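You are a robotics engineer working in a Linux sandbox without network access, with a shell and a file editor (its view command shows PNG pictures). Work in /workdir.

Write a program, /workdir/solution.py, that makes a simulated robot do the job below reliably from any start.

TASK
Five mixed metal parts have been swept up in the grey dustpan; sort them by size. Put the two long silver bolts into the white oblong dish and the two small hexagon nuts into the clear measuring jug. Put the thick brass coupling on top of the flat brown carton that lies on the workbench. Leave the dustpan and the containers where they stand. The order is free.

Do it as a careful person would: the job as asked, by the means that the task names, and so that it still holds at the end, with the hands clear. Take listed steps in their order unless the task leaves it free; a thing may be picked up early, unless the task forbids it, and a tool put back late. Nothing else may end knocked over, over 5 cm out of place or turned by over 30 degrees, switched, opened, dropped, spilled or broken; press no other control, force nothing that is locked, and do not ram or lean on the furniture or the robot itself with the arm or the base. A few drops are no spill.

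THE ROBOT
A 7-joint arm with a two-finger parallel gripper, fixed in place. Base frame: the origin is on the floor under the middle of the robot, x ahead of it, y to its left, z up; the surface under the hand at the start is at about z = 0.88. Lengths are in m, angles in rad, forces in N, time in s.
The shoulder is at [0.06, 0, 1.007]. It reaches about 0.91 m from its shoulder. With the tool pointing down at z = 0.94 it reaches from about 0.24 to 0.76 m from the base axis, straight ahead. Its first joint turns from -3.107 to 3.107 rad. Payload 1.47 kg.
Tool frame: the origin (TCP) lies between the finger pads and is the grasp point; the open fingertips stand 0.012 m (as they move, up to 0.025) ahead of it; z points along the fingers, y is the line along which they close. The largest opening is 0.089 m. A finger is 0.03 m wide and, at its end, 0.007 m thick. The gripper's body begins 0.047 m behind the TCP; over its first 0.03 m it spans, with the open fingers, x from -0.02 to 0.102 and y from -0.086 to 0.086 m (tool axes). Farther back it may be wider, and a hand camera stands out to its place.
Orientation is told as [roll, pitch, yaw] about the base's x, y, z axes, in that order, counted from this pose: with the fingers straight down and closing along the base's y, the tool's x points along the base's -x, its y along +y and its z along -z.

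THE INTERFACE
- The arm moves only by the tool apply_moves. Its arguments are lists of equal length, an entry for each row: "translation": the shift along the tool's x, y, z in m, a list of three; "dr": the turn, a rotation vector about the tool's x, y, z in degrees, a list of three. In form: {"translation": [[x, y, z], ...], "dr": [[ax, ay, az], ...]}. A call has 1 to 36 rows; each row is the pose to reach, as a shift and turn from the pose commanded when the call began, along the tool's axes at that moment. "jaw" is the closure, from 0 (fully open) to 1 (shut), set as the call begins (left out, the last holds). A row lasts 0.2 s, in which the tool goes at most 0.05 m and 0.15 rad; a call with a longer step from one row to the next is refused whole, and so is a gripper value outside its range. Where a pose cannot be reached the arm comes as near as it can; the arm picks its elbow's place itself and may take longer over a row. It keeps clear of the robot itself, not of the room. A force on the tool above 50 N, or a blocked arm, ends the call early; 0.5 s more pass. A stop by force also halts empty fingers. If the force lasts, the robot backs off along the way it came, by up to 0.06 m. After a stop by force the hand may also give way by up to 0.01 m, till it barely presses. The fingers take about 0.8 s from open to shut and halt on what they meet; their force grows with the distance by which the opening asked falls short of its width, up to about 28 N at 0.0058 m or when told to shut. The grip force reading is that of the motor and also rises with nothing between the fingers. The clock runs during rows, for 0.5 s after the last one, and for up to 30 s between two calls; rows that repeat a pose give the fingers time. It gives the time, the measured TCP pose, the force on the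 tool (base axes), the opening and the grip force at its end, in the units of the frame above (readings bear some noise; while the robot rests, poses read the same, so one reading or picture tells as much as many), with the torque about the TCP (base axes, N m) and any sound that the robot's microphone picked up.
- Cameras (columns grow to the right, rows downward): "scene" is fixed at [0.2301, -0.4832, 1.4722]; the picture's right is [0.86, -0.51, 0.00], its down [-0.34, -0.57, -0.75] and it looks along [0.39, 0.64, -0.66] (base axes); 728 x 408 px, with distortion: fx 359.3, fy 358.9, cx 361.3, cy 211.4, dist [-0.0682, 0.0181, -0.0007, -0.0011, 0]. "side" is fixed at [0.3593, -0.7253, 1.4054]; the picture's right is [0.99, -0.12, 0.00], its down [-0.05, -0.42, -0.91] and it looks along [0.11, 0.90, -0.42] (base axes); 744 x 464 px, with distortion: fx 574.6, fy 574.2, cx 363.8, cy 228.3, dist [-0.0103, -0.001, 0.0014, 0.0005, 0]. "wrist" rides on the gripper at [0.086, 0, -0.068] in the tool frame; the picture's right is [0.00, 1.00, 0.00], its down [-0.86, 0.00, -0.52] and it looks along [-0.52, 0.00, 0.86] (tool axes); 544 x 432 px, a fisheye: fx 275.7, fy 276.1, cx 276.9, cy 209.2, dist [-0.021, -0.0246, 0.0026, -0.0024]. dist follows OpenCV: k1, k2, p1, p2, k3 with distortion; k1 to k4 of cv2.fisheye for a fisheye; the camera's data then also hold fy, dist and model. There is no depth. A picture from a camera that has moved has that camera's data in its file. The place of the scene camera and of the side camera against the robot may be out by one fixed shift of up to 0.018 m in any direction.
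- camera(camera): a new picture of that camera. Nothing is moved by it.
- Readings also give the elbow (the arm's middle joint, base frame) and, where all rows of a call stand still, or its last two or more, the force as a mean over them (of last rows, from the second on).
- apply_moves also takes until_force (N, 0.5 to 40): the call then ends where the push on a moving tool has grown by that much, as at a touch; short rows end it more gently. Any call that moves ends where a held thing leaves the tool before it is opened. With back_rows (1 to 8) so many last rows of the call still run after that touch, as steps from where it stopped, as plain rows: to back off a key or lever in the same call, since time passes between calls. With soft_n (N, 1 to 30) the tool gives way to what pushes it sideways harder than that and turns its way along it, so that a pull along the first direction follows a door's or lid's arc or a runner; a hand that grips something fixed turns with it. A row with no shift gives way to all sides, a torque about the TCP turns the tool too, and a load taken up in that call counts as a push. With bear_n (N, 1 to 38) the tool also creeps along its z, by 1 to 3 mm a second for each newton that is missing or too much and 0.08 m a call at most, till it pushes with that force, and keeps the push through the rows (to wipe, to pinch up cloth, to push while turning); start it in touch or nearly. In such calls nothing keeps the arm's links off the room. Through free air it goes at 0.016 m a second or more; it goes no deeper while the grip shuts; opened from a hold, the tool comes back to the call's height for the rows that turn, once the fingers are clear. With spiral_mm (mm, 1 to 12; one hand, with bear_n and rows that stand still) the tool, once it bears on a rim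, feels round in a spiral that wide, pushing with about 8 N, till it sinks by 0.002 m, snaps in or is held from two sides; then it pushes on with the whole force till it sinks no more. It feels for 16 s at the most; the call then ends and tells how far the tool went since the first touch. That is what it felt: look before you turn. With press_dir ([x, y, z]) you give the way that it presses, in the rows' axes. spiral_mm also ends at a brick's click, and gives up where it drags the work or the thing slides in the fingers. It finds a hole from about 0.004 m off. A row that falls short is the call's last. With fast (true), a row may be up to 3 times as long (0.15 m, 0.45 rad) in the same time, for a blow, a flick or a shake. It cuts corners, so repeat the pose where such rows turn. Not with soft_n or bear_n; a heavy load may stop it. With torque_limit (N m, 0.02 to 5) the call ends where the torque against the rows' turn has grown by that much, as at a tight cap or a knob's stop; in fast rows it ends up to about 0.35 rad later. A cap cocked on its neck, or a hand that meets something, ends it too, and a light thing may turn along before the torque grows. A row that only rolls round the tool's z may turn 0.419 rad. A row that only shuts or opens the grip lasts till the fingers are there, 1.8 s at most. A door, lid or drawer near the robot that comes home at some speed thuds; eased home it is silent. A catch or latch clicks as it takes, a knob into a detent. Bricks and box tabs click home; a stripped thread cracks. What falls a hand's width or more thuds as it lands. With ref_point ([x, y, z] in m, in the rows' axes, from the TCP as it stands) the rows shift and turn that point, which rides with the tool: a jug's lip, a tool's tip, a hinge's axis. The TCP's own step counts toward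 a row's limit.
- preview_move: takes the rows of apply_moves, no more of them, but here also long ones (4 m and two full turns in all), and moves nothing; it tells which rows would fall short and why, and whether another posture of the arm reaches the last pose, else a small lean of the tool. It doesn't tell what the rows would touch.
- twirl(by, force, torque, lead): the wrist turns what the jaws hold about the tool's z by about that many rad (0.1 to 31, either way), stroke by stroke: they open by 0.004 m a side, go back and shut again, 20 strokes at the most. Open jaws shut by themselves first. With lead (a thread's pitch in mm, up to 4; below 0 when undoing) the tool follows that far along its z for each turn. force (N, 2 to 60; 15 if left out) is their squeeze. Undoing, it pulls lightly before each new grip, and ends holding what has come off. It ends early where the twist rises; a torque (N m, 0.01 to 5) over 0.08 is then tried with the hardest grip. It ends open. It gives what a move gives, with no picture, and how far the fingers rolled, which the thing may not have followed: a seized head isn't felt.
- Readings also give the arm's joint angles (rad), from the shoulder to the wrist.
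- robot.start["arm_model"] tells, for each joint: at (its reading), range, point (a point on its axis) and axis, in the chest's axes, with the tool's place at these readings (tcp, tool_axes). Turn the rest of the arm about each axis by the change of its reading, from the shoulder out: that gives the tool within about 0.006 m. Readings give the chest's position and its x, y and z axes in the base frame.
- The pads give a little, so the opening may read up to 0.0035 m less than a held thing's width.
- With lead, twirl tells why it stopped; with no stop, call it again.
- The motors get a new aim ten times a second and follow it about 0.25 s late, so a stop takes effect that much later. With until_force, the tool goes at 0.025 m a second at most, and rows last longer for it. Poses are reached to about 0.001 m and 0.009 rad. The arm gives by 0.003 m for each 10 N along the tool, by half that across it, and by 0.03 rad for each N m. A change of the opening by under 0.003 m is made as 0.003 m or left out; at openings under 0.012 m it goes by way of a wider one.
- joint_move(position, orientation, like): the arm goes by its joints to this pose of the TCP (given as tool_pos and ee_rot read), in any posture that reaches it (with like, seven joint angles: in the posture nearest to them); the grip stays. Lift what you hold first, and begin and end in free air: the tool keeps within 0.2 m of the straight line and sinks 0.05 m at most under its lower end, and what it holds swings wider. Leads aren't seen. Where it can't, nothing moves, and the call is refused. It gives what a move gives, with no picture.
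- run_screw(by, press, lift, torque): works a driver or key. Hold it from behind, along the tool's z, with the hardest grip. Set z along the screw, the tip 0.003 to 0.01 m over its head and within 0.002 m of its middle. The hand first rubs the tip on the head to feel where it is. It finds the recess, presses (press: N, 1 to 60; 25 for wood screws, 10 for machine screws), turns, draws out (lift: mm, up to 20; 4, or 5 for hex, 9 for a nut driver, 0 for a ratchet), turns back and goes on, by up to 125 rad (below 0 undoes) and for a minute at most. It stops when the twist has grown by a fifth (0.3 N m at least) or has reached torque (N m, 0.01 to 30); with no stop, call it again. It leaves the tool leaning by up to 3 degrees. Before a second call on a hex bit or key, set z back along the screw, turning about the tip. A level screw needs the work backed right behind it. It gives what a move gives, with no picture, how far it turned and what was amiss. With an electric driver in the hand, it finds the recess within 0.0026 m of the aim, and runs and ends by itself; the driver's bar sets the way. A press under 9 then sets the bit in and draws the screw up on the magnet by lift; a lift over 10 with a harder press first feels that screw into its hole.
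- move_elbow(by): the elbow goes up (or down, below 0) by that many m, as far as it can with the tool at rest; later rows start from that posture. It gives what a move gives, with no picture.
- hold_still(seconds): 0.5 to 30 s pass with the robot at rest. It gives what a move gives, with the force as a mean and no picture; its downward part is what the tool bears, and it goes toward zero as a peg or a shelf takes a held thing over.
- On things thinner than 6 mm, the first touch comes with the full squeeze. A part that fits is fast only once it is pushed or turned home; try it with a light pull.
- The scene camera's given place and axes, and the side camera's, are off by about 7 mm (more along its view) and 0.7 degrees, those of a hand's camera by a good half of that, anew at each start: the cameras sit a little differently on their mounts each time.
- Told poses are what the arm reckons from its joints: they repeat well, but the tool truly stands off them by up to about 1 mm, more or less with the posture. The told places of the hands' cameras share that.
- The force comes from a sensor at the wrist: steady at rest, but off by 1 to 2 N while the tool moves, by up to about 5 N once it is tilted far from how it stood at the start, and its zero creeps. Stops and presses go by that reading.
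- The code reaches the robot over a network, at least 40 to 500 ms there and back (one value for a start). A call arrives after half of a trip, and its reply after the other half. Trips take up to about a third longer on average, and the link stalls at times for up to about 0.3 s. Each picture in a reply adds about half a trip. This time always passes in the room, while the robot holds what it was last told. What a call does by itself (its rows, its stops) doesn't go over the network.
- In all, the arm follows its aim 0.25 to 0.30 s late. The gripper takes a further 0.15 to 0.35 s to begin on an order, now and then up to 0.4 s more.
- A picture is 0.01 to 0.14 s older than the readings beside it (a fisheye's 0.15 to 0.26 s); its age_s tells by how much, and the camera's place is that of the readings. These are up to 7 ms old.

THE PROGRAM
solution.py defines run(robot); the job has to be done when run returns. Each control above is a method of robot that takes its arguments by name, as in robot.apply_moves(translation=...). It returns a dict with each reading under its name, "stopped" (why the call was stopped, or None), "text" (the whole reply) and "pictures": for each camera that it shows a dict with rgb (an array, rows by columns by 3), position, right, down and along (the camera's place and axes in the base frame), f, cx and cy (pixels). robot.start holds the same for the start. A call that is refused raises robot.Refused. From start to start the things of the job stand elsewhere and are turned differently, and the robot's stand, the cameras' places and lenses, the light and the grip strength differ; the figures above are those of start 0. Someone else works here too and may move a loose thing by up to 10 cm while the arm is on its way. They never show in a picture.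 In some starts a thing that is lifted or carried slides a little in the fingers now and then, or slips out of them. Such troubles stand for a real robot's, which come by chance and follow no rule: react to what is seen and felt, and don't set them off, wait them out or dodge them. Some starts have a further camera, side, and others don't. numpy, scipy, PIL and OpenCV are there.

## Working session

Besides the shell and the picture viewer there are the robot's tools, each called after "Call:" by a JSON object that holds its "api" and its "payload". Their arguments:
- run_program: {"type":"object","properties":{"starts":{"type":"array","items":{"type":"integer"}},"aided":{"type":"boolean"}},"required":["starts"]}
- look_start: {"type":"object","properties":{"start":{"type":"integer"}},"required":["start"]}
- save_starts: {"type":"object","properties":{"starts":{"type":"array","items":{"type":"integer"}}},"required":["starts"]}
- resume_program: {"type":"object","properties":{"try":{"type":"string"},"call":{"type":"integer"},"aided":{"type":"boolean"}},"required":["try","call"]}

Start 0 reads:
time: 0.0
tool_pos: [0.3882, -0.0513, 1.2489]
ee_rot: [0.0, 0.0, 0.0]
contact_force: [0.0, 0.0, 0.0]
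torque: [0.0, 0.0, 0.0]
finger_gap: 0.0888
grip_force: 0.0
joint angles: [-1.742, -0.691, 0.777, 1.463, 0.559, 2.136, 2.37]
elbow: [0.123, 0.149, 1.2572]
chest position: [0.0001, 0.0001, 1.0069]
chest axes: [[1.0, 0.0, 0.0], [0.0, 1.0, 0.0], [0.0, 0.0, 1.0]]
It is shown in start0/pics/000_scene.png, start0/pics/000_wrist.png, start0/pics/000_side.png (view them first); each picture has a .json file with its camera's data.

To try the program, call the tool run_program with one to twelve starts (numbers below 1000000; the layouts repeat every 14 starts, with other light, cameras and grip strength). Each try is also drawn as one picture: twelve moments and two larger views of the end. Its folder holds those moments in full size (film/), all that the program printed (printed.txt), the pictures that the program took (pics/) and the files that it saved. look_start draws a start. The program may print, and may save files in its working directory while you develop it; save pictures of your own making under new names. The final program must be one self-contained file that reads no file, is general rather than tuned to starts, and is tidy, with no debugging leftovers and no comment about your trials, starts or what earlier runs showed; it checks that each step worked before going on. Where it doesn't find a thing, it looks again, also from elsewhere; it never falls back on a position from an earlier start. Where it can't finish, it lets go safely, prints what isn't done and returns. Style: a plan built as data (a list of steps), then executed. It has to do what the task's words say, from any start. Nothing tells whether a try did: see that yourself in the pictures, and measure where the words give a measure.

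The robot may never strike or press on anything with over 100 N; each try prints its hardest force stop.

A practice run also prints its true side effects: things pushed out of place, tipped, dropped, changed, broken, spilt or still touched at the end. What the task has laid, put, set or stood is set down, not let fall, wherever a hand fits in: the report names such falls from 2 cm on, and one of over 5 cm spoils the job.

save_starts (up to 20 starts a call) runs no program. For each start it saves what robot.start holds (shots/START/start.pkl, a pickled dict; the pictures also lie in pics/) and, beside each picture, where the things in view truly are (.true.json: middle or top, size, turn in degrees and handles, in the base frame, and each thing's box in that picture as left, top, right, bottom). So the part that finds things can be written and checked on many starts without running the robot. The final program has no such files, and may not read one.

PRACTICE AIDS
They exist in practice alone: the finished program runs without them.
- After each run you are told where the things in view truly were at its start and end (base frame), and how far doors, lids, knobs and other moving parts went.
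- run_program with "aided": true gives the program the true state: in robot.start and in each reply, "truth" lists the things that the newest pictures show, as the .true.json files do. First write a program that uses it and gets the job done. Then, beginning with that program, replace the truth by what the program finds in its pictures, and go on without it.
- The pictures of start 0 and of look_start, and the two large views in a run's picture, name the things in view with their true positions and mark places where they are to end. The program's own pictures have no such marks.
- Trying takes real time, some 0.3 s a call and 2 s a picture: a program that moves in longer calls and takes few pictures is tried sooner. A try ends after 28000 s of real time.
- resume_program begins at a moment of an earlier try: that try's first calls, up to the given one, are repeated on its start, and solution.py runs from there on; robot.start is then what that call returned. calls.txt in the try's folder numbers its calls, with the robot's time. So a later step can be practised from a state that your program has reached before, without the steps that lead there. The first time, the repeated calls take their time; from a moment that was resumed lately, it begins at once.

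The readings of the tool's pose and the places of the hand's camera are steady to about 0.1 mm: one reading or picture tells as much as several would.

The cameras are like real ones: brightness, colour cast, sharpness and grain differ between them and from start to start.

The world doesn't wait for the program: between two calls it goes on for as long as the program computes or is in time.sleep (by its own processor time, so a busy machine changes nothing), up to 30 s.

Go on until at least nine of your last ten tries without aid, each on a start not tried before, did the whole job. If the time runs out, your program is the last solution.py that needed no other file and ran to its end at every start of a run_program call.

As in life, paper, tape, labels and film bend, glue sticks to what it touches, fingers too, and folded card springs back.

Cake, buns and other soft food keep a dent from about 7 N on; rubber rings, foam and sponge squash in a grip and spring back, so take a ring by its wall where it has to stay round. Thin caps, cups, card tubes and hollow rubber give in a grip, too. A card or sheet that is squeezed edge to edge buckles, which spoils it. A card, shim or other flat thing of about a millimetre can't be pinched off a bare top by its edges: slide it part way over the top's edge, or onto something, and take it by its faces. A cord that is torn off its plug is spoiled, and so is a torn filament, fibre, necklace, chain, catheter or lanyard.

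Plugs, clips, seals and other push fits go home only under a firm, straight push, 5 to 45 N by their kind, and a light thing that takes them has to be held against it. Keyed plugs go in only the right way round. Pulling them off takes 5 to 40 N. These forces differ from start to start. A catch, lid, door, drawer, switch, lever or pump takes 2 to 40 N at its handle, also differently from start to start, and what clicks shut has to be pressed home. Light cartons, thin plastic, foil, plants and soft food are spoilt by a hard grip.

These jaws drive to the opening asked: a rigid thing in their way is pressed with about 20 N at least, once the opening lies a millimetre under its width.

```bash
cd /workdir; ls -laR . | head -50; cat start0/pics/*.json; nproc; free -g; python3 -c "import cv2, scipy, numpy; print(cv2.__version__, scipy.__version__, numpy.__version__)"; pip list 2>/dev/null
```

```text
.:
total 16
drwxr-xr-x  4 agent agent 4096 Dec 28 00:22 .
drwxr-xr-x 22 root  root  4096 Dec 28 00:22 ..
drwxr-xr-x  2 agent agent 4096 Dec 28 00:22 pics
drwxr-xr-x  3 agent agent 4096 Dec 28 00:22 start0

./pics:
total 8
drwxr-xr-x 2 agent agent 4096 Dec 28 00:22 .
drwxr-xr-x 4 agent agent 4096 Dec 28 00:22 ..

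./start0:
total 12
drwxr-xr-x 3 agent agent 4096 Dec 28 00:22 .
drwxr-xr-x 4 agent agent 4096 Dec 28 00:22 ..
drwxr-xr-x 2 agent agent 4096 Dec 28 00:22 pics

./start0/pics:
total 1256
drwxr-xr-x 2 agent agent   4096 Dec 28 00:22 .
drwxr-xr-x 3 agent agent   4096 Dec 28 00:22 ..
-rw-r--r-- 1 agent agent    279 Jan  1  1970 000_scene.json
-rw-r--r-- 1 agent agent 403457 Jan  1  1970 000_scene.png
-rw-r--r-- 1 agent agent    277 Jan  1  1970 000_side.json
-rw-r--r-- 1 agent agent 501928 Jan  1  1970 000_side.png
-rw-r--r-- 1 agent agent    275 Jan  1  1970 000_wrist.json
-rw-r--r-- 1 agent agent 356243 Jan  1  1970 000_wrist.png
{"position": [0.2301, -0.4832, 1.4722], "right": [0.8577, -0.5142, 0.0], "down": [-0.3397, -0.5667, -0.7506], "along": [0.3859, 0.6438, -0.6608], "f": 359.3, "cx": 361.3, "cy": 211.4, "fy": 358.9, "dist": [-0.0682, 0.0181, -0.0007, -0.0011, 0], "model": "radial", "age_s": 0.095}{"position": [0.3593, -0.7253, 1.4054], "right": [0.9927, -0.1207, 0.0], "down": [-0.0506, -0.4164, -0.9078], "along": [0.1096, 0.9011, -0.4195], "f": 574.6, "cx": 363.8, "cy": 228.3, "fy": 574.2, "dist": [-0.0103, -0.001, 0.0014, 0.0005, 0], "model": "radial", "age_s": 0.072}{"position": [0.3011, -0.0507, 1.3169], "right": [0.0014, 1.0, -0.0002], "down": [0.8558, -0.0011, 0.5173], "along": [0.5173, -0.0009, -0.8558], "f": 275.7, "cx": 276.9, "cy": 209.2, "fy": 276.1, "dist": [-0.021, -0.0246, 0.0026, -0.0024], "model": "fisheye", "age_s": 0.183}2
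               total        used        free      shared  buff/cache   available
Mem:               3           0           3           0           0           3
Swap:              0           0           0
4.12.0 1.16.1 2.3.5
```

View /workdir/start0/pics/000_scene.png

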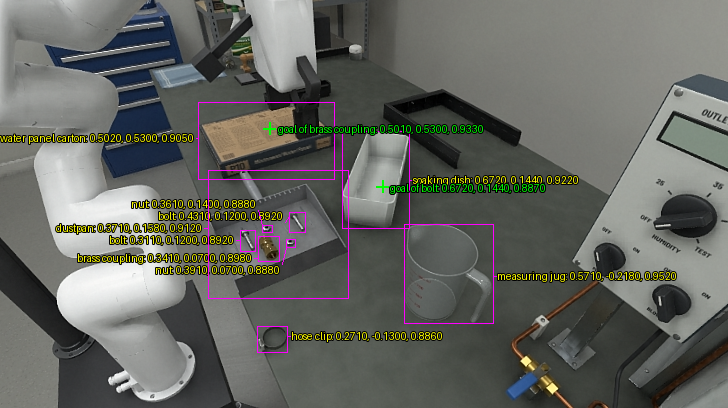

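View /workdir/start0/pics/000_wrist.png

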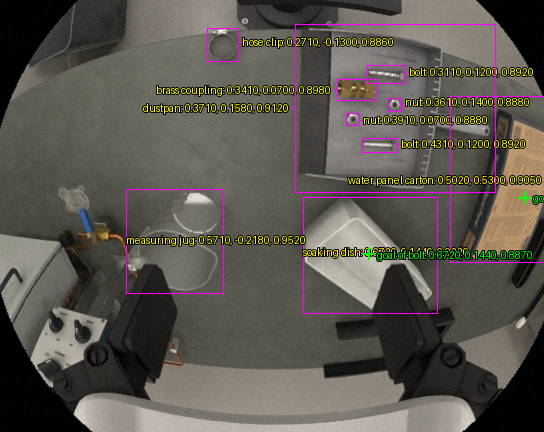

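View /workdir/start0/pics/000_side.png

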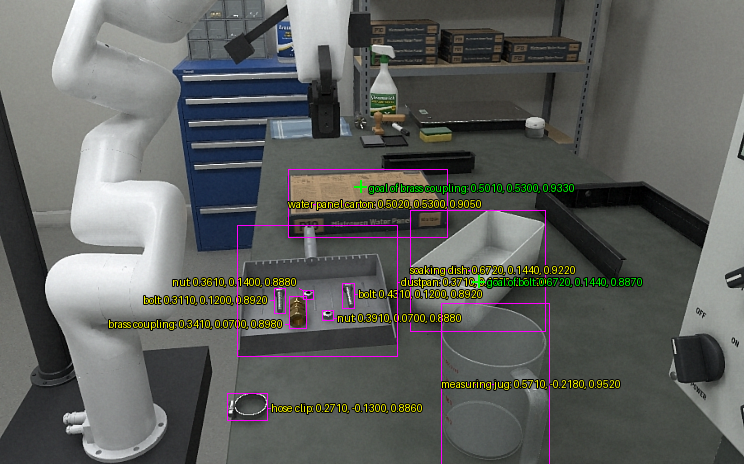

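Call:
{"api": "save_starts", "payload": {"starts": [0,1,2,3,4,5,6,7,8,9,10,11,12,13,14,15,16,17,18,19]}}

```text
shots/0: start.pkl, pics/000_scene.true.json, pics/000_wrist.true.json, pics/000_side.true.json
shots/1: start.pkl, pics/000_scene.true.json, pics/000_wrist.true.json, pics/000_side.true.json
shots/2: start.pkl, pics/000_scene.true.json, pics/000_wrist.true.json, pics/000_side.true.json
shots/3: start.pkl, pics/000_scene.true.json, pics/000_wrist.true.json, pics/000_side.true.json
shots/4: start.pkl, pics/000_scene.true.json, pics/000_wrist.true.json, pics/000_side.true.json
shots/5: start.pkl, pics/000_scene.true.json, pics/000_wrist.true.json, pics/000_side.true.json
shots/6: start.pkl, pics/000_scene.true.json, pics/000_wrist.true.json, pics/000_side.true.json
shots/7: start.pkl, pics/000_scene.true.json, pics/000_wrist.true.json, pics/000_side.true.json
shots/8: start.pkl, pics/000_scene.true.json, pics/000_wrist.true.json, pics/000_side.true.json
shots/9: start.pkl, pics/000_scene.true.json, pics/000_wrist.true.json, pics/000_side.true.json
shots/10: start.pkl, pics/000_scene.true.json, pics/000_wrist.true.json, pics/000_side.true.json
shots/11: start.pkl, pics/000_scene.true.json, pics/000_wrist.true.json, pics/000_side.true.json
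shots/12: start.pkl, pics/000_scene.true.json, pics/000_wrist.true.json, pics/000_side.true.json
shots/13: start.pkl, pics/000_scene.true.json, pics/000_wrist.true.json, pics/000_side.true.json
shots/14: start.pkl, pics/000_scene.true.json, pics/000_wrist.true.json, pics/000_side.true.json
shots/15: start.pkl, pics/000_scene.true.json, pics/000_wrist.true.json, pics/000_side.true.json
shots/16: start.pkl, pics/000_scene.true.json, pics/000_wrist.true.json, pics/000_side.true.json
shots/17: start.pkl, pics/000_scene.true.json, pics/000_wrist.true.json, pics/000_side.true.json
shots/18: start.pkl, pics/000_scene.true.json, pics/000_wrist.true.json, pics/000_side.true.json
shots/19: start.pkl, pics/000_scene.true.json, pics/000_wrist.true.json, pics/000_side.true.json
```

```bash
cd /workdir; ls shots/0 shots/0/pics; cat shots/0/pics/000_scene.true.json; echo; python3 -c "
import pickle
d=pickle.load(open('shots/0/start.pkl','rb'))
for k,v in d.items():
    if k=='pictures':
        for c,p in v.items(): print(c,{a:(b if a!='rgb' else b.shape) for a,b in p.items()})
    else: print(k,repr(v))
"; python3 --version; python3 -c "import torch" ; python3 -c "import sklearn"; python3 -c "import matplotlib"; python3 -c "import numba"; which gcc g++ cc; python3 -c "
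import pkgutil
print([m.name for m in pkgutil.iter_modules() if 'site-packages' in str(m.module_finder) or 'dist-packages' in str(m.module_finder)])"
```

```text
shots/0:
pics
start.pkl

shots/0/pics:
000_scene.json
000_scene.png
000_scene.true.json
000_side.json
000_side.png
000_side.true.json
000_wrist.json
000_wrist.png
000_wrist.true.json
{"time_s": 0.0, "things": [{"name": "bolt", "centre": [0.431, 0.12, 0.892], "size": [0.058, 0.02, 0.017], "yaw": -90.0, "tilt": 0, "foot_top_z": [0.883, 0.901], "box": [289, 212, 305, 232]}, {"name": "soaking dish", "centre": [0.672, 0.144, 0.922], "size": [0.31, 0.12, 0.085], "yaw": -133.0, "tilt": 0, "foot_top_z": [0.88, 0.965], "box": [342, 131, 409, 228]}, {"name": "bolt", "centre": [0.311, 0.12, 0.892], "size": [0.058, 0.02, 0.017], "yaw": -90.0, "tilt": 0, "foot_top_z": [0.883, 0.901], "box": [240, 230, 255, 251]}, {"name": "nut", "centre": [0.391, 0.07, 0.888], "size": [0.019, 0.016, 0.008], "yaw": -90.0, "tilt": 0, "foot_top_z": [0.884, 0.892], "box": [286, 239, 295, 247]}, {"name": "measuring jug", "centre": [0.571, -0.218, 0.952], "size": [0.173, 0.12, 0.145], "yaw": -78.0, "tilt": 0, "foot_top_z": [0.88, 1.025], "handles": [[0.588, -0.297, 0.96]], "box": [404, 224, 493, 323]}, {"name": "nut", "centre": [0.361, 0.14, 0.888], "size": [0.019, 0.016, 0.008], "yaw": -90.0, "tilt": 0, "foot_top_z": [0.883, 0.892], "box": [262, 225, 272, 232]}, {"name": "brass coupling", "centre": [0.341, 0.07, 0.898], "size": [0.052, 0.031, 0.027], "yaw": -90.0, "tilt": 0, "foot_top_z": [0.884, 0.911], "box": [258, 236, 279, 261]}, {"name": "water panel carton", "centre": [0.502, 0.53, 0.905], "size": [0.346, 0.264, 0.05], "yaw": 0.0, "tilt": 0, "foot_top_z": [0.88, 0.93], "box": [198, 102, 334, 179]}, {"name": "hose clip", "centre": [0.271, -0.13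, 0.886], "size": [0.042, 0.049, 0.012], "yaw": -90.0, "tilt": 0, "foot_top_z": [0.88, 0.892], "box": [257, 326, 287, 352]}, {"name": "dustpan", "centre": [0.371, 0.158, 0.912], "size": [0.343, 0.245, 0.064], "yaw": -90.0, "tilt": 0, "foot_top_z": [0.88, 0.944], "handles": [[0.371, 0.277, 0.929]], "box": [208, 170, 348, 298]}]}
stopped None
text 'time: 0.0\ntool_pos: [0.3882, -0.0513, 1.2489]\nee_rot: [0.0, 0.0, 0.0]\ncontact_force: [0.0, 0.0, 0.0]\ntorque: [0.0, 0.0, 0.0]\nfinger_gap: 0.0888\ngrip_force: 0.0\njoint angles: [-1.742, -0.691, 0.777, 1.463, 0.559, 2.136, 2.37]\nelbow: [0.123, 0.149, 1.2572]\nchest position: [0.0001, 0.0001, 1.0069]\nchest axes: [[1.0, 0.0, 0.0], [0.0, 1.0, 0.0], [0.0, 0.0, 1.0]]'
time 0.0
tool_pos [0.3882, -0.0513, 1.2489]
ee_rot [0.0, 0.0, 0.0]
contact_force [0.0, 0.0, 0.0]
torque [0.0, 0.0, 0.0]
finger_gap 0.0888
grip_force 0.0
joint angles [-1.742, -0.691, 0.777, 1.463, 0.559, 2.136, 2.37]
elbow [0.123, 0.149, 1.2572]
chest position [0.0001, 0.0001, 1.0069]
chest axes [[1.0, 0.0, 0.0], [0.0, 1.0, 0.0], [0.0, 0.0, 1.0]]
scene {'position': array([ 0.2301, -0.4832,  1.4722]), 'right': array([ 0.8577, -0.5142,  0.    ]), 'down': array([-0.3397, -0.5667, -0.7506]), 'along': array([ 0.3859,  0.6438, -0.6608]), 'f': 359.3, 'cx': 361.3, 'cy': 211.4, 'fy': 358.9, 'dist': array([-0.0682,  0.0181, -0.0007, -0.0011,  0.    ]), 'model': 'radial', 'age_s': 0.095, 'rgb': (408, 728, 3)}
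wrist {'position': array([ 0.3011, -0.0507,  1.3169]), 'right': array([ 1.4e-03,  1.0e+00, -2.0e-04]), 'down': array([ 0.8558, -0.0011,  0.5173]), 'along': array([ 0.5173, -0.0009, -0.8558]), 'f': 275.7, 'cx': 276.9, 'cy': 209.2, 'fy': 276.1, 'dist': array([-0.021 , -0.0246,  0.0026, -0.0024]), 'model': 'fisheye', 'age_s': 0.183, 'rgb': (432, 544, 3)}
side {'position': array([ 0.3593, -0.7253,  1.4054]), 'right': array([ 0.9927, -0.1207,  0.    ]), 'down': array([-0.0506, -0.4164, -0.9078]), 'along': array([ 0.1096,  0.9011, -0.4195]), 'f': 574.6, 'cx': 363.8, 'cy': 228.3, 'fy': 574.2, 'dist': array([-0.0103, -0.001 ,  0.0014,  0.0005,  0.    ]), 'model': 'radial', 'age_s': 0.072, 'rgb': (464, 744, 3)}
arm_model {'at': [-1.74219, -0.6915, 0.77685, 1.46189, 0.55763, 2.13628, 2.37051], 'range': [[-3.05433, 3.05433], [-2.02458, 2.05949], [-3.05433, 3.05433], [-0.05236, 3.15905], [-3.05433, 3.05433], [-1.65806, 3.10669], [-3.05433, 3.05433]], 'point': [[0.06, 0.0, 0.0], [0.06, 0.0, 0.0], [0.0919, 0.1841, 0.2257], [0.1232, 0.1494, 0.2496], [0.3339, 0.0018, 0.4886], [0.3339, 0.0018, 0.4886], [0.3883, -0.0513, 0.3916]], 'axis': [[0.0, 0.0, 1.0], [0.9853, -0.1706, 0.0], [0.1088, 0.6283, 0.7703], [0.7948, 0.4104, -0.447], [0.6053, -0.5887, 0.5358], [0.6973, 0.7168, -0.0002], [-0.0001, -0.0002, -1.0]], 'slides': [False, False, False, False, False, False, False], 'tcp': [0.3883, -0.0513, 0.2418], 'tool_axes': [[-1.0, 0.0006, 0.0001], [0.0006, 1.0, -0.0002], [-0.0001, -0.0002, -1.0]]}
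Python 3.13.15
['OpenGL', 'PIL', 'absl', 'etils', 'fsspec', 'glfw', 'importlib_resources', 'mujoco', 'numpy', 'scipy', 'typing_extensions', 'zipp']Traceback (most recent call last):
  File "<string>", line 1, in <module>
    import torch
ModuleNotFoundError: No module named 'torch'
Traceback (most recent call last):
  File "<string>", line 1, in <module>
    import sklearn
ModuleNotFoundError: No module named 'sklearn'
Traceback (most recent call last):
  File "<string>", line 1, in <module>
    import matplotlib
ModuleNotFoundError: No module named 'matplotlib'
Traceback (most recent call last):
  File "<string>", line 1, in <module>
    import numba
ModuleNotFoundError: No module named 'numba'
which: no gcc in (/usr/local/sbin:/usr/local/bin:/usr/sbin:/usr/bin:/sbin:/bin)
which: no g++ in (/usr/local/sbin:/usr/local/bin:/usr/sbin:/usr/bin:/sbin:/bin)
which: no cc in (/usr/local/sbin:/usr/local/bin:/usr/sbin:/usr/bin:/sbin:/bin)
```

```bash
cd /workdir; mkdir -p dev; cat > dev/show.py <<'E'
import json,glob,pickle,cv2,numpy as np
for s in range(20):
    d=pickle.load(open(f'shots/{s}/start.pkl','rb'))
    th={}
    for f in sorted(glob.glob(f'shots/{s}/pics/*.true.json')):
        for t in json.load(open(f))['things']:
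            th[(t['name'],tuple(t['centre']))]=t
    print('==',s,d['tool_pos'],d['ee_rot'],list(d['pictures']),[(p['rgb'].shape[:2],p['f']) for p in d['pictures'].values()], d['pictures']['scene']['position'])
    for k in sorted(th):
        t=th[k]; print('   ',t['name'],t['centre'],t['size'],t['yaw'],t['tilt'],t['foot_top_z'],t.get('handles',''))
for cam in ['scene','wrist','side']:
    ims=[]
    for s in range(20):
        im=cv2.imread(f'shots/{s}/pics/000_{cam}.png')
        im=cv2.resize(im,(640,400) if cam!='wrist' else (544,432))
        cv2.putText(im,str(s),(5,25),0,1,(0,255,255),2)
        ims.append(im)
    for k in range(2):
        sub=ims[k*9:k*9+9]
        cv2.imwrite(f'dev/m_{cam}{k}.png',np.vstack([np.hstack(sub[i*3:i*3+3]) for i in range(3)]))
E
python3 dev/show.py
```

```text
== 0 [0.3882, -0.0513, 1.2489] [0.0, 0.0, 0.0] ['scene', 'wrist', 'side'] [((408, 728), 359.3), ((432, 544), 275.7), ((464, 744), 574.6)] [ 0.2301 -0.4832  1.4722]
    bolt [0.311, 0.12, 0.892] [0.058, 0.02, 0.017] -90.0 0 [0.883, 0.901] 
    bolt [0.431, 0.12, 0.892] [0.058, 0.02, 0.017] -90.0 0 [0.883, 0.901] 
    brass coupling [0.341, 0.07, 0.898] [0.052, 0.031, 0.027] -90.0 0 [0.884, 0.911] 
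    dustpan [0.371, 0.158, 0.912] [0.343, 0.245, 0.064] -90.0 0 [0.88, 0.944] [[0.371, 0.277, 0.929]]
    hose clip [0.271, -0.13, 0.886] [0.042, 0.049, 0.012] -90.0 0 [0.88, 0.892] 
    measuring jug [0.571, -0.218, 0.952] [0.173, 0.12, 0.145] -78.0 0 [0.88, 1.025] [[0.588, -0.297, 0.96]]
    nut [0.361, 0.14, 0.888] [0.019, 0.016, 0.008] -90.0 0 [0.883, 0.892] 
    nut [0.391, 0.07, 0.888] [0.019, 0.016, 0.008] -90.0 0 [0.884, 0.892] 
    soaking dish [0.672, 0.144, 0.922] [0.31, 0.12, 0.085] -133.0 0 [0.88, 0.965] 
    water panel carton [0.502, 0.53, 0.905] [0.346, 0.264, 0.05] 0.0 0 [0.88, 0.93] 
== 1 [0.2902, 0.266, 1.2396] [-0.002, 0.001, 0.004] ['scene', 'wrist', 'side'] [((408, 728), 257.8), ((432, 544), 275.7), ((464, 744), 617.6)] [0.397  0.4893 1.4659]
    bolt [0.36, 0.031, 0.892] [0.058, 0.02, 0.017] -90.0 0 [0.883, 0.901] 
    bolt [0.48, 0.031, 0.892] [0.058, 0.02, 0.017] -90.0 0 [0.883, 0.901] 
    brass coupling [0.39, -0.019, 0.898] [0.052, 0.031, 0.027] -90.0 0 [0.884, 0.911] Traceback (most recent call last):
  File "/workdir/dev/show.py", line 10, in <module>
    t=th[k]; print('   ',t['name'],t['centre'],t['size'],t['yaw'],t['tilt'],t['foot_top_z'],t.get('handles',''))
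                                               ~^^^^^^^^
KeyError: 'size'
```

```bash
cd /workdir; sed -i "s/t=th\[k\]; print.*/t=th[k]; print('   ',*[v for a,v in t.items() if a!='box'])/" dev/show.py; python3 dev/show.py
```

```text
== 0 [0.3882, -0.0513, 1.2489] [0.0, 0.0, 0.0] ['scene', 'wrist', 'side'] [((408, 728), 359.3), ((432, 544), 275.7), ((464, 744), 574.6)] [ 0.2301 -0.4832  1.4722]
    bolt [0.311, 0.12, 0.892] [0.058, 0.02, 0.017] -90.0 0 [0.883, 0.901]
    bolt [0.431, 0.12, 0.892] [0.058, 0.02, 0.017] -90.0 0 [0.883, 0.901]
    brass coupling [0.341, 0.07, 0.898] [0.052, 0.031, 0.027] -90.0 0 [0.884, 0.911]
    dustpan [0.371, 0.158, 0.912] [0.343, 0.245, 0.064] -90.0 0 [0.88, 0.944] [[0.371, 0.277, 0.929]]
    hose clip [0.271, -0.13, 0.886] [0.042, 0.049, 0.012] -90.0 0 [0.88, 0.892]
    measuring jug [0.571, -0.218, 0.952] [0.173, 0.12, 0.145] -78.0 0 [0.88, 1.025] [[0.588, -0.297, 0.96]]
    nut [0.361, 0.14, 0.888] [0.019, 0.016, 0.008] -90.0 0 [0.883, 0.892]
    nut [0.391, 0.07, 0.888] [0.019, 0.016, 0.008] -90.0 0 [0.884, 0.892]
    soaking dish [0.672, 0.144, 0.922] [0.31, 0.12, 0.085] -133.0 0 [0.88, 0.965]
    water panel carton [0.502, 0.53, 0.905] [0.346, 0.264, 0.05] 0.0 0 [0.88, 0.93]
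== 1 [0.2902, 0.266, 1.2396] [-0.002, 0.001, 0.004] ['scene', 'wrist', 'side'] [((408, 728), 257.8), ((432, 544), 275.7), ((464, 744), 617.6)] [0.397  0.4893 1.4659]
    bolt [0.36, 0.031, 0.892] [0.058, 0.02, 0.017] -90.0 0 [0.883, 0.901]
    bolt [0.48, 0.031, 0.892] [0.058, 0.02, 0.017] -90.0 0 [0.883, 0.901]
    brass coupling [0.39, -0.019, 0.898] [0.052, 0.031, 0.027] -90.0 0 [0.884, 0.911]
    carton flap [0.377, 0.441, 0.904] turns [0.0, -1.0, 0.0] [0.377, 0.441, 0.881] -0.0 [0.0, 170.0]
    dustpan [0.42, 0.069, 0.912] [0.343, 0.245, 0.064] -90.0 0 [0.88, 0.944] [[0.42, 0.187, 0.929]]
    measuring jug [0.486, -0.256, 0.952] [0.173, 0.12, 0.145] -7.0 0 [0.88, 1.025] [[0.566, -0.265, 0.96]]
    nut [0.41, 0.051, 0.888] [0.019, 0.016, 0.008] -90.0 0 [0.883, 0.892]
    nut [0.44, -0.019, 0.888] [0.019, 0.016, 0.008] -90.0 0 [0.884, 0.892]
    soaking dish [0.753, -0.074, 0.922] [0.31, 0.12, 0.085] -70.0 0 [0.88, 0.965]
    tuck tongue [0.385, 0.441, 0.927] turns [0.0, -1.0, 0.0] [0.377, 0.441, 0.927] -0.0 [0.0, 95.0]
    water panel carton [0.551, 0.441, 0.905] [0.346, 0.264, 0.05] 0.0 0 [0.88, 0.93]
== 2 [0.3076, -0.0905, 1.3145] [0.003, 0.002, 0.0] ['scene', 'wrist', 'side'] [((408, 728), 242.4), ((432, 544), 275.7), ((464, 744), 617.6)] [0.0484 0.635  1.6282]
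    bolt [0.36, 0.154, 0.892] [0.058, 0.02, 0.017] -90.0 0 [0.883, 0.901]
    bolt [0.48, 0.154, 0.892] [0.058, 0.02, 0.017] -90.0 0 [0.883, 0.901]
    brass coupling [0.39, 0.104, 0.898] [0.052, 0.031, 0.027] -90.0 0 [0.884, 0.911]
    hose clip [0.32, -0.096, 0.886] [0.042, 0.049, 0.012] -90.0 0 [0.88, 0.892]
    measuring jug [0.329, -0.308, 0.952] [0.173, 0.12, 0.145] -166.0 0 [0.88, 1.025] [[0.251, -0.328, 0.96]]
    nut [0.41, 0.174, 0.888] [0.019, 0.016, 0.008] -90.0 0 [0.883, 0.892]
    nut [0.44, 0.104, 0.888] [0.019, 0.016, 0.008] -90.0 0 [0.884, 0.892]
    soaking dish [0.622, -0.075, 0.922] [0.31, 0.12, 0.085] 0.0 0 [0.88, 0.965]
    water panel carton [0.551, 0.564, 0.905] [0.346, 0.264, 0.05] 0.0 0 [0.88, 0.93]
== 3 [-0.0016, 0.4136, 1.216] [0.0, 0.0, 0.0] ['scene', 'wrist', 'side'] [((408, 728), 297.7), ((432, 544), 275.7), ((464, 744), 564.5)] [0.0536 0.6428 1.6246]
    bolt [0.162, 0.402, 0.892] [0.058, 0.02, 0.017] -45.0 0 [0.883, 0.901]
    bolt [0.247, 0.487, 0.892] [0.058, 0.02, 0.017] -45.0 0 [0.883, 0.901]
    brass coupling [0.218, 0.388, 0.898] [0.052, 0.031, 0.027] -45.0 0 [0.884, 0.911]
    carton flap [-0.116, 0.704, 0.904] turns [0.71, -0.71, 0.0] [-0.116, 0.704, 0.881] -0.0 [0.0, 170.0]
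    dustpan [0.178, 0.472, 0.912] [0.343, 0.245, 0.064] -45.0 0 [0.88, 0.944] [[0.094, 0.555, 0.929]]
    measuring jug [0.433, 0.102, 0.952] [0.173, 0.12, 0.145] -116.0 0 [0.88, 1.025] [[0.398, 0.03, 0.96]]
    nut [0.183, 0.452, 0.888] [0.019, 0.016, 0.008] -45.0 0 [0.883, 0.892]
    nut [0.254, 0.424, 0.888] [0.019, 0.016, 0.008] -45.0 0 [0.884, 0.892]
    soaking dish [0.504, 0.517, 0.922] [0.31, 0.12, 0.085] -23.0 0 [0.88, 0.965]
    tuck tongue [-0.11, 0.71, 0.927] turns [0.71, -0.71, 0.0] [-0.116, 0.704, 0.927] -0.0 [0.0, 95.0]
    water panel carton [0.007, 0.827, 0.905] [0.346, 0.264, 0.05] 45.0 0 [0.88, 0.93]
== 4 [0.3001, 0.2593, 1.2162] [-0.002, -0.002, 0.002] ['scene', 'wrist', 'side'] [((408, 728), 250.8), ((432, 544), 275.7), ((464, 744), 535.5)] [0.4103 0.4883 1.4686]
    bolt [0.36, -0.013, 0.892] [0.058, 0.02, 0.017] -90.0 0 [0.883, 0.901]
    bolt [0.48, -0.013, 0.892] [0.058, 0.02, 0.017] -90.0 0 [0.883, 0.901]
    brass coupling [0.39, -0.063, 0.898] [0.052, 0.031, 0.027] -90.0 0 [0.884, 0.911]
    carton flap [0.377, 0.397, 0.904] turns [0.0, -1.0, 0.0] [0.377, 0.397, 0.881] -0.0 [0.0, 170.0]
    dustpan [0.42, 0.025, 0.912] [0.343, 0.245, 0.064] -90.0 0 [0.88, 0.944] [[0.42, 0.143, 0.929]]
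    measuring jug [0.365, -0.39, 0.952] [0.173, 0.12, 0.145] 92.0 0 [0.88, 1.025] [[0.362, -0.31, 0.96]]
    nut [0.41, 0.007, 0.888] [0.019, 0.016, 0.008] -90.0 0 [0.883, 0.892]
    nut [0.44, -0.063, 0.888] [0.019, 0.016, 0.008] -90.0 0 [0.884, 0.892]
    soaking dish [0.76, -0.115, 0.922] [0.31, 0.12, 0.085] 40.0 0 [0.88, 0.965]
    tuck tongue [0.385, 0.397, 0.927] turns [0.0, -1.0, 0.0] [0.377, 0.397, 0.927] -0.0 [0.0, 95.0]
    water panel carton [0.551, 0.397, 0.905] [0.346, 0.264, 0.05] 0.0 0 [0.88, 0.93]
== 5 [0.2124, 0.3283, 1.2773] [0.0, 0.002, 0.003] ['scene', 'wrist', 'side'] [((408, 728), 319.7), ((432, 544), 275.7), ((464, 744), 617.6)] [0.3986 0.6322 1.4705]
    bolt [0.46, 0.12, 0.892] [0.058, 0.02, 0.017] -90.0 0 [0.883, 0.901]
    bolt [0.58, 0.12, 0.892] [0.058, 0.02, 0.017] -90.0 0 [0.883, 0.901]
    brass coupling [0.49, 0.07, 0.898] [0.052, 0.031, 0.027] -90.0 0 [0.884, 0.911]
    measuring jug [0.489, -0.312, 0.952] [0.173, 0.12, 0.145] -11.0 0 [0.88, 1.025] [[0.568, -0.328, 0.96]]
    nut [0.51, 0.14, 0.888] [0.019, 0.016, 0.008] -90.0 0 [0.883, 0.892]
    nut [0.54, 0.07, 0.888] [0.019, 0.016, 0.008] -90.0 0 [0.884, 0.892]
    soaking dish [0.755, 0.143, 0.922] [0.31, 0.12, 0.085] 96.0 0 [0.88, 0.965]
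    water panel carton [0.651, 0.53, 0.905] [0.346, 0.264, 0.05] 0.0 0 [0.88, 0.93]
== 6 [0.3084, 0.242, 1.2548] [0.0, 0.0, 0.0] ['scene', 'wrist', 'side'] [((408, 728), 291.5), ((432, 544), 275.7), ((464, 744), 388.4)] [ 0.4044 -0.6299  1.4735]
    bolt [0.157, 0.352, 0.892] [0.058, 0.02, 0.017] -45.0 0 [0.883, 0.901]
    bolt [0.242, 0.437, 0.892] [0.058, 0.02, 0.017] -45.0 0 [0.883, 0.901]
    brass coupling [0.213, 0.338, 0.898] [0.052, 0.031, 0.027] -45.0 0 [0.884, 0.911]
    dustpan [0.173, 0.421, 0.912] [0.343, 0.245, 0.064] -45.0 0 [0.88, 0.944] [[0.089, 0.505, 0.929]]
    hose clip [0.305, 0.147, 0.886] [0.042, 0.049, 0.012] -45.0 0 [0.88, 0.892]
    humidity dial [0.742, 0.198, 1.228] [[0.736, 0.192, 1.228]] turns [0.71, 0.71, 0.0] [0.749, 0.205, 1.228] 0.0 [0.0, 270.0]
    measuring jug [0.507, -0.024, 0.952] [0.173, 0.12, 0.145] 97.0 0 [0.88, 1.025] [[0.497, 0.055, 0.96]]
    nut [0.178, 0.402, 0.888] [0.019, 0.016, 0.008] -45.0 0 [0.883, 0.892]
    nut [0.249, 0.373, 0.888] [0.019, 0.016, 0.008] -45.0 0 [0.884, 0.892]
    power switch [0.714, 0.226, 1.126] [[0.708, 0.22, 1.126]] turns [0.71, 0.71, 0.0] [0.721, 0.233, 1.126] 0.0 [0.0, 70.0]
    soaking dish [0.632, 0.486, 0.922] [0.31, 0.12, 0.085] -142.0 0 [0.88, 0.965]
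    water panel carton [0.002, 0.777, 0.905] [0.346, 0.264, 0.05] 45.0 0 [0.88, 0.93]
== 7 [0.3879, -0.054, 1.263] [0.0, 0.0, 0.0] ['scene', 'wrist', 'side'] [((408, 728), 308.6), ((432, 544), 275.7), ((464, 744), 519.7)] [ 0.2352 -0.6373  1.4725]
    bolt [0.41, 0.119, 0.892] [0.058, 0.02, 0.017] -90.0 0 [0.883, 0.901]
    bolt [0.53, 0.119, 0.892] [0.058, 0.02, 0.017] -90.0 0 [0.883, 0.901]
    brass coupling [0.44, 0.069, 0.898] [0.052, 0.031, 0.027] -90.0 0 [0.884, 0.911]
    dustpan [0.47, 0.157, 0.912] [0.343, 0.245, 0.064] -90.0 0 [0.88, 0.944] [[0.47, 0.276, 0.929]]
    hose clip [0.37, -0.131, 0.886] [0.042, 0.049, 0.012] -90.0 0 [0.88, 0.892]
    measuring jug [0.473, -0.435, 0.952] [0.173, 0.12, 0.145] -71.0 0 [0.88, 1.025] [[0.499, -0.511, 0.96]]
    nut [0.46, 0.139, 0.888] [0.019, 0.016, 0.008] -90.0 0 [0.883, 0.892]
    nut [0.49, 0.069, 0.888] [0.019, 0.016, 0.008] -90.0 0 [0.884, 0.892]
    soaking dish [0.692, -0.024, 0.922] [0.31, 0.12, 0.085] -88.0 0 [0.88, 0.965]
    water panel carton [0.601, 0.529, 0.905] [0.346, 0.264, 0.05] 0.0 0 [0.88, 0.93]
== 8 [0.3, -0.2163, 1.2737] [-0.002, 0.0, 0.0] ['scene', 'wrist', 'side'] [((408, 728), 331.7), ((432, 544), 275.7), ((464, 744), 580.4)] [0.4023 0.6329 1.6298]
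    blower switch [0.614, -0.475, 1.126] [[0.607, -0.475, 1.126]] turns [1.0, 0.0, 0.0] [0.625, -0.475, 1.126] 0.0 [0.0, 70.0]
    bolt [0.31, -0.046, 0.892] [0.058, 0.02, 0.017] -90.0 0 [0.883, 0.901]
    bolt [0.43, -0.046, 0.892] [0.058, 0.02, 0.017] -90.0 0 [0.883, 0.901]
    brass coupling [0.34, -0.096, 0.898] [0.052, 0.031, 0.027] -90.0 0 [0.884, 0.911]
    dustpan [0.372, -0.009, 0.912] [0.343, 0.245, 0.064] -90.0 0 [0.88, 0.944] [[0.372, 0.11, 0.929]]
    hose clip [0.27, -0.296, 0.886] [0.042, 0.049, 0.012] -90.0 0 [0.88, 0.892]
    humidity dial [0.615, -0.435, 1.228] [[0.607, -0.435, 1.228]] turns [1.0, 0.0, 0.0] [0.625, -0.435, 1.228] 0.0 [0.0, 270.0]
    measuring jug [0.438, -0.485, 0.952] [0.173, 0.12, 0.145] -13.0 0 [0.88, 1.025] [[0.517, -0.504, 0.96]]
    nut [0.36, -0.026, 0.888] [0.019, 0.016, 0.008] -90.0 0 [0.883, 0.892]
    nut [0.39, -0.096, 0.888] [0.019, 0.016, 0.008] -90.0 0 [0.884, 0.892]
    power switch [0.614, -0.395, 1.126] [[0.607, -0.395, 1.126]] turns [1.0, 0.0, 0.0] [0.625, -0.395, 1.126] 0.0 [0.0, 70.0]
    soaking dish [0.734, -0.113, 0.922] [0.31, 0.12, 0.085] -96.0 0 [0.88, 0.965]
    water panel carton [0.501, 0.364, 0.905] [0.346, 0.264, 0.05] 0.0 0 [0.88, 0.93]
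    water valve lever [0.506, -0.425, 0.945] [[0.494, -0.425, 0.946]] turns [0.0, 0.0, 1.0] [0.55, -0.425, 0.94] 0.0 [0.0, 90.0]
== 9 [0.3191, 0.0297, 1.3002] [0.0, 0.0, 0.0] ['scene', 'wrist', 'side'] [((408, 728), 269.8), ((432, 544), 275.7), ((464, 744), 581.6)] [0.3963 0.4868 1.6273]
    bolt [0.36, -0.029, 0.892] [0.058, 0.02, 0.017] -90.0 0 [0.883, 0.901]
    bolt [0.48, -0.029, 0.892] [0.058, 0.02, 0.017] -90.0 0 [0.883, 0.901]
    brass coupling [0.39, -0.079, 0.898] [0.052, 0.031, 0.027] -90.0 0 [0.884, 0.911]
    dustpan [0.42, 0.009, 0.912] [0.343, 0.245, 0.064] -90.0 0 [0.88, 0.944] [[0.42, 0.127, 0.929]]
    measuring jug [0.463, -0.368, 0.952] [0.173, 0.12, 0.145] 36.0 0 [0.88, 1.025] [[0.528, -0.321, 0.96]]
    nut [0.41, -0.009, 0.888] [0.019, 0.016, 0.008] -90.0 0 [0.883, 0.892]
    nut [0.44, -0.079, 0.888] [0.019, 0.016, 0.008] -90.0 0 [0.884, 0.892]
    soaking dish [0.666, -0.084, 0.922] [0.31, 0.12, 0.085] 101.0 0 [0.88, 0.965]
    water panel carton [0.551, 0.381, 0.905] [0.346, 0.264, 0.05] 0.0 0 [0.88, 0.93]
== 10 [0.2703, 0.1722, 1.2958] [0.002, -0.002, -0.002] ['scene', 'wrist', 'side'] [((408, 728), 294.8), ((432, 544), 275.7), ((464, 744), 594.6)] [ 0.068  -0.4896  1.4737]
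    bolt [0.36, -0.034, 0.892] [0.058, 0.02, 0.017] -90.0 0 [0.883, 0.901]
    bolt [0.48, -0.034, 0.892] [0.058, 0.02, 0.017] -90.0 0 [0.883, 0.901]
    brass coupling [0.39, -0.084, 0.898] [0.052, 0.031, 0.027] -90.0 0 [0.884, 0.911]
    measuring jug [0.509, -0.3, 0.952] [0.173, 0.12, 0.145] -174.0 0 [0.88, 1.025] [[0.429, -0.308, 0.96]]
    nut [0.41, -0.014, 0.888] [0.019, 0.016, 0.008] -90.0 0 [0.883, 0.892]
    nut [0.44, -0.084, 0.888] [0.019, 0.016, 0.008] -90.0 0 [0.884, 0.892]
    soaking dish [0.722, -0.177, 0.922] [0.31, 0.12, 0.085] 87.0 0 [0.88, 0.965]
    water panel carton [0.551, 0.376, 0.905] [0.346, 0.264, 0.05] 0.0 0 [0.88, 0.93]
== 11 [0.3713, -0.1719, 1.2162] [0.0, 0.0, -0.002] ['scene', 'wrist', 'side'] [((408, 728), 297.7), ((432, 544), 275.7), ((464, 744), 617.5)] [0.0605 0.6338 1.6319]
    bolt [0.318, 0.07, 0.892] [0.058, 0.02, 0.017] -90.0 0 [0.883, 0.901]
    bolt [0.438, 0.07, 0.892] [0.058, 0.02, 0.017] -90.0 0 [0.883, 0.901]
    brass coupling [0.348, 0.02, 0.898] [0.052, 0.031, 0.027] -90.0 0 [0.884, 0.911]
    dustpan [0.378, 0.108, 0.912] [0.343, 0.245, 0.064] -90.0 0 [0.88, 0.944] [[0.378, 0.226, 0.929]]
    hose clip [0.278, -0.18, 0.886] [0.042, 0.049, 0.012] -90.0 0 [0.88, 0.892]
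    humidity dial [0.665, -0.485, 1.228] [[0.656, -0.485, 1.228]] turns [1.0, 0.0, 0.0] [0.674, -0.485, 1.228] 0.0 [0.0, 270.0]
    measuring jug [0.513, -0.167, 0.952] [0.173, 0.12, 0.145] 7.0 0 [0.88, 1.025] [[0.593, -0.157, 0.96]]
    nut [0.368, 0.09, 0.888] [0.019, 0.016, 0.008] -90.0 0 [0.883, 0.892]
    nut [0.398, 0.02, 0.888] [0.019, 0.016, 0.008] -90.0 0 [0.884, 0.892]
    power switch [0.664, -0.445, 1.126] [[0.656, -0.445, 1.126]] turns [1.0, 0.0, 0.0] [0.674, -0.445, 1.126] 0.0 [0.0, 70.0]
    soaking dish [0.68, 0.166, 0.922] [0.31, 0.12, 0.085] 19.0 0 [0.88, 0.965]
    water panel carton [0.509, 0.48, 0.905] [0.346, 0.264, 0.05] 0.0 0 [0.88, 0.93]
    water valve lever [0.556, -0.475, 0.945] [[0.544, -0.475, 0.946]] turns [0.0, 0.0, 1.0] [0.6, -0.475, 0.94] 0.0 [0.0, 90.0]
== 12 [0.3166, 0.0533, 1.2974] [-0.003, 0.001, -0.002] ['scene', 'wrist', 'side'] [((408, 728), 243.2), ((432, 544), 275.7), ((464, 744), 447.0)] [0.3891 0.4925 1.627 ]
    bolt [0.355, 0.12, 0.892] [0.058, 0.02, 0.017] -90.0 0 [0.883, 0.901]
    bolt [0.475, 0.12, 0.892] [0.058, 0.02, 0.017] -90.0 0 [0.883, 0.901]
    brass coupling [0.385, 0.07, 0.898] [0.052, 0.031, 0.027] -90.0 0 [0.884, 0.911]
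    dustpan [0.415, 0.158, 0.912] [0.343, 0.245, 0.064] -90.0 0 [0.88, 0.944] [[0.415, 0.276, 0.929]]
    measuring jug [0.48, -0.125, 0.952] [0.173, 0.12, 0.145] 80.0 0 [0.88, 1.025] [[0.494, -0.046, 0.96]]
    nut [0.405, 0.14, 0.888] [0.019, 0.016, 0.008] -90.0 0 [0.883, 0.892]
    nut [0.435, 0.07, 0.888] [0.019, 0.016, 0.008] -90.0 0 [0.884, 0.892]
    soaking dish [0.734, -0.097, 0.922] [0.31, 0.12, 0.085] -8.0 0 [0.88, 0.965]
    water panel carton [0.546, 0.53, 0.905] [0.346, 0.264, 0.05] 0.0 0 [0.88, 0.93]
== 13 [0.3688, 0.2361, 1.216] [0.0, 0.0, 0.0] ['scene', 'wrist', 'side'] [((408, 728), 286.2), ((432, 544), 275.7), ((464, 744), 559.5)] [ 0.2372 -0.49    1.4725]
    bolt [0.493, 0.12, 0.892] [0.058, 0.02, 0.017] -90.0 0 [0.883, 0.901]
    bolt [0.613, 0.12, 0.892] [0.058, 0.02, 0.017] -90.0 0 [0.883, 0.901]
    brass coupling [0.523, 0.07, 0.898] [0.052, 0.031, 0.027] -90.0 0 [0.884, 0.911]
    dustpan [0.553, 0.158, 0.912] [0.343, 0.245, 0.064] -90.0 0 [0.88, 0.944] [[0.553, 0.276, 0.929]]
    measuring jug [0.427, -0.301, 0.952] [0.173, 0.12, 0.145] 162.0 0 [0.88, 1.025] [[0.35, -0.276, 0.96]]
    nut [0.543, 0.14, 0.888] [0.019, 0.016, 0.008] -90.0 0 [0.883, 0.892]
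    nut [0.573, 0.07, 0.888] [0.019, 0.016, 0.008] -90.0 0 [0.884, 0.892]
    soaking dish [0.81, 0.131, 0.922] [0.31, 0.12, 0.085] -101.0 0 [0.88, 0.965]
    water panel carton [0.684, 0.53, 0.905] [0.346, 0.264, 0.05] 0.0 0 [0.88, 0.93]
== 14 [0.3171, 0.0478, 1.2711] [0.0, 0.0, 0.0] ['scene', 'wrist', 'side'] [((408, 728), 336.4), ((432, 544), 275.7), ((464, 744), 617.6)] [ 0.0635 -0.481   1.4777]
    bolt [0.311, 0.12, 0.892] [0.058, 0.02, 0.017] -90.0 0 [0.883, 0.901]
    bolt [0.431, 0.12, 0.892] [0.058, 0.02, 0.017] -90.0 0 [0.883, 0.901]
    brass coupling [0.341, 0.07, 0.898] [0.052, 0.031, 0.027] -90.0 0 [0.884, 0.911]
    dustpan [0.371, 0.158, 0.912] [0.343, 0.245, 0.064] -90.0 0 [0.88, 0.944] [[0.371, 0.277, 0.929]]
    hose clip [0.271, -0.13, 0.886] [0.042, 0.049, 0.012] -90.0 0 [0.88, 0.892]
    measuring jug [0.571, -0.218, 0.952] [0.173, 0.12, 0.145] -78.0 0 [0.88, 1.025] [[0.588, -0.297, 0.96]]
    nut [0.361, 0.14, 0.888] [0.019, 0.016, 0.008] -90.0 0 [0.883, 0.892]
    nut [0.391, 0.07, 0.888] [0.019, 0.016, 0.008] -90.0 0 [0.884, 0.892]
    soaking dish [0.672, 0.144, 0.922] [0.31, 0.12, 0.085] -133.0 0 [0.88, 0.965]
    water panel carton [0.502, 0.53, 0.905] [0.346, 0.264, 0.05] 0.0 0 [0.88, 0.93]
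== 15 [0.3204, 0.0043, 1.2888] [-0.004, 0.002, -0.004] ['scene', 'wrist', 'side'] [((408, 728), 306.8), ((432, 544), 275.7), ((464, 744), 617.6)] [ 0.3961 -0.4851  1.6283]
    bolt [0.36, 0.031, 0.892] [0.058, 0.02, 0.017] -90.0 0 [0.883, 0.901]
    bolt [0.48, 0.031, 0.892] [0.058, 0.02, 0.017] -90.0 0 [0.883, 0.901]
    brass coupling [0.39, -0.019, 0.898] [0.052, 0.031, 0.027] -90.0 0 [0.884, 0.911]
    dustpan [0.42, 0.069, 0.912] [0.343, 0.245, 0.064] -90.0 0 [0.88, 0.944] [[0.42, 0.187, 0.929]]
    measuring jug [0.486, -0.256, 0.952] [0.173, 0.12, 0.145] -7.0 0 [0.88, 1.025] [[0.566, -0.265, 0.96]]
    nut [0.41, 0.051, 0.888] [0.019, 0.016, 0.008] -90.0 0 [0.883, 0.892]
    nut [0.44, -0.019, 0.888] [0.019, 0.016, 0.008] -90.0 0 [0.884, 0.892]
    soaking dish [0.753, -0.074, 0.922] [0.31, 0.12, 0.085] -70.0 0 [0.88, 0.965]
    water panel carton [0.551, 0.441, 0.905] [0.346, 0.264, 0.05] 0.0 0 [0.88, 0.93]
== 16 [0.2676, 0.2535, 1.2379] [0.0, 0.0, -0.002] ['scene', 'wrist', 'side'] [((408, 728), 242.4), ((432, 544), 275.7), ((464, 744), 544.9)] [0.4019 0.6376 1.4666]
    bolt [0.36, 0.154, 0.892] [0.058, 0.02, 0.017] -90.0 0 [0.883, 0.901]
    bolt [0.48, 0.154, 0.892] [0.058, 0.02, 0.017] -90.0 0 [0.883, 0.901]
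    brass coupling [0.39, 0.104, 0.898] [0.052, 0.031, 0.027] -90.0 0 [0.884, 0.911]
    dustpan [0.42, 0.192, 0.912] [0.343, 0.245, 0.064] -90.0 0 [0.88, 0.944] [[0.42, 0.31, 0.929]]
    measuring jug [0.329, -0.308, 0.952] [0.173, 0.12, 0.145] -166.0 0 [0.88, 1.025] [[0.251, -0.328, 0.96]]
    nut [0.41, 0.174, 0.888] [0.019, 0.016, 0.008] -90.0 0 [0.883, 0.892]
    nut [0.44, 0.104, 0.888] [0.019, 0.016, 0.008] -90.0 0 [0.884, 0.892]
    soaking dish [0.622, -0.075, 0.922] [0.31, 0.12, 0.085] 0.0 0 [0.88, 0.965]
    water panel carton [0.551, 0.564, 0.905] [0.346, 0.264, 0.05] 0.0 0 [0.88, 0.93]
== 17 [0.295, 0.3152, 1.2161] [0.002, -0.002, 0.0] ['scene', 'wrist', 'side'] [((408, 728), 309.5), ((432, 544), 275.7), ((464, 744), 459.8)] [0.3885 0.6397 1.4684]
    bolt [0.162, 0.402, 0.892] [0.058, 0.02, 0.017] -45.0 0 [0.883, 0.901]
    bolt [0.247, 0.487, 0.892] [0.058, 0.02, 0.017] -45.0 0 [0.883, 0.901]
    brass coupling [0.218, 0.388, 0.898] [0.052, 0.031, 0.027] -45.0 0 [0.884, 0.911]
    dustpan [0.177, 0.472, 0.912] [0.343, 0.245, 0.064] -45.0 0 [0.88, 0.944] [[0.093, 0.555, 0.929]]
    hose clip [0.31, 0.197, 0.886] [0.042, 0.049, 0.012] -45.0 0 [0.88, 0.892]
    measuring jug [0.433, 0.102, 0.952] [0.173, 0.12, 0.145] -116.0 0 [0.88, 1.025] [[0.398, 0.03, 0.96]]
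    nut [0.183, 0.452, 0.888] [0.019, 0.016, 0.008] -45.0 0 [0.883, 0.892]
    nut [0.254, 0.424, 0.888] [0.019, 0.016, 0.008] -45.0 0 [0.884, 0.892]
    power switch [0.713, 0.226, 1.126] [[0.708, 0.221, 1.126]] turns [0.71, 0.71, 0.0] [0.721, 0.233, 1.126] 0.0 [0.0, 70.0]
    soaking dish [0.504, 0.517, 0.922] [0.31, 0.12, 0.085] -23.0 0 [0.88, 0.965]
    water panel carton [0.007, 0.827, 0.905] [0.346, 0.264, 0.05] 45.0 0 [0.88, 0.93]
== 18 [0.4493, -0.1105, 1.2161] [0.0, 0.0, 0.0] ['scene', 'wrist', 'side'] [((408, 728), 339.1), ((432, 544), 275.7), ((464, 744), 585.8)] [ 0.0574 -0.6351  1.6294]
    blower switch [0.664, -0.475, 1.126] [[0.656, -0.475, 1.126]] turns [1.0, 0.0, 0.0] [0.674, -0.475, 1.126] 0.0 [0.0, 70.0]
    bolt [0.36, -0.013, 0.892] [0.058, 0.02, 0.017] -90.0 0 [0.883, 0.901]
    bolt [0.48, -0.013, 0.892] [0.058, 0.02, 0.017] -90.0 0 [0.883, 0.901]
    brass coupling [0.39, -0.063, 0.898] [0.052, 0.031, 0.027] -90.0 0 [0.884, 0.911]
    dustpan [0.42, 0.025, 0.912] [0.343, 0.245, 0.064] -90.0 0 [0.88, 0.944] [[0.42, 0.143, 0.929]]
    hose clip [0.32, -0.263, 0.886] [0.042, 0.049, 0.012] -90.0 0 [0.88, 0.892]
    humidity dial [0.665, -0.435, 1.228] [[0.656, -0.435, 1.228]] turns [1.0, 0.0, 0.0] [0.674, -0.435, 1.228] 0.0 [0.0, 270.0]
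    measuring jug [0.365, -0.39, 0.952] [0.173, 0.12, 0.145] 92.0 0 [0.88, 1.025] [[0.362, -0.31, 0.96]]
    nut [0.41, 0.007, 0.888] [0.019, 0.016, 0.008] -90.0 0 [0.883, 0.892]
    nut [0.44, -0.063, 0.888] [0.019, 0.016, 0.008] -90.0 0 [0.884, 0.892]
    power switch [0.664, -0.395, 1.126] [[0.656, -0.395, 1.126]] turns [1.0, 0.0, 0.0] [0.674, -0.395, 1.126] 0.0 [0.0, 70.0]
    soaking dish [0.76, -0.115, 0.922] [0.31, 0.12, 0.085] 40.0 0 [0.88, 0.965]
    water panel carton [0.551, 0.397, 0.905] [0.346, 0.264, 0.05] 0.0 0 [0.88, 0.93]
    water valve lever [0.556, -0.425, 0.945] [[0.544, -0.425, 0.946]] turns [0.0, 0.0, 1.0] [0.6, -0.425, 0.94] 0.0 [0.0, 90.0]
== 19 [0.3031, -0.1037, 1.2974] [-0.002, -0.002, 0.0] ['scene', 'wrist', 'side'] [((408, 728), 303.4), ((432, 544), 275.7), ((464, 744), 415.6)] [0.0678 0.638  1.4747]
    bolt [0.46, 0.12, 0.892] [0.058, 0.02, 0.017] -90.0 0 [0.883, 0.901]
    bolt [0.58, 0.12, 0.892] [0.058, 0.02, 0.017] -90.0 0 [0.883, 0.901]
    brass coupling [0.49, 0.07, 0.898] [0.052, 0.031, 0.027] -90.0 0 [0.884, 0.911]
    hose clip [0.42, -0.13, 0.886] [0.042, 0.049, 0.012] -90.0 0 [0.88, 0.892]
    measuring jug [0.489, -0.312, 0.952] [0.173, 0.12, 0.145] -11.0 0 [0.88, 1.025] [[0.568, -0.328, 0.96]]
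    nut [0.51, 0.14, 0.888] [0.019, 0.016, 0.008] -90.0 0 [0.883, 0.892]
    nut [0.54, 0.07, 0.888] [0.019, 0.016, 0.008] -90.0 0 [0.884, 0.892]
    soaking dish [0.755, 0.143, 0.922] [0.31, 0.12, 0.085] 96.0 0 [0.88, 0.965]
    water panel carton [0.651, 0.53, 0.905] [0.346, 0.264, 0.05] 0.0 0 [0.88, 0.93]
```

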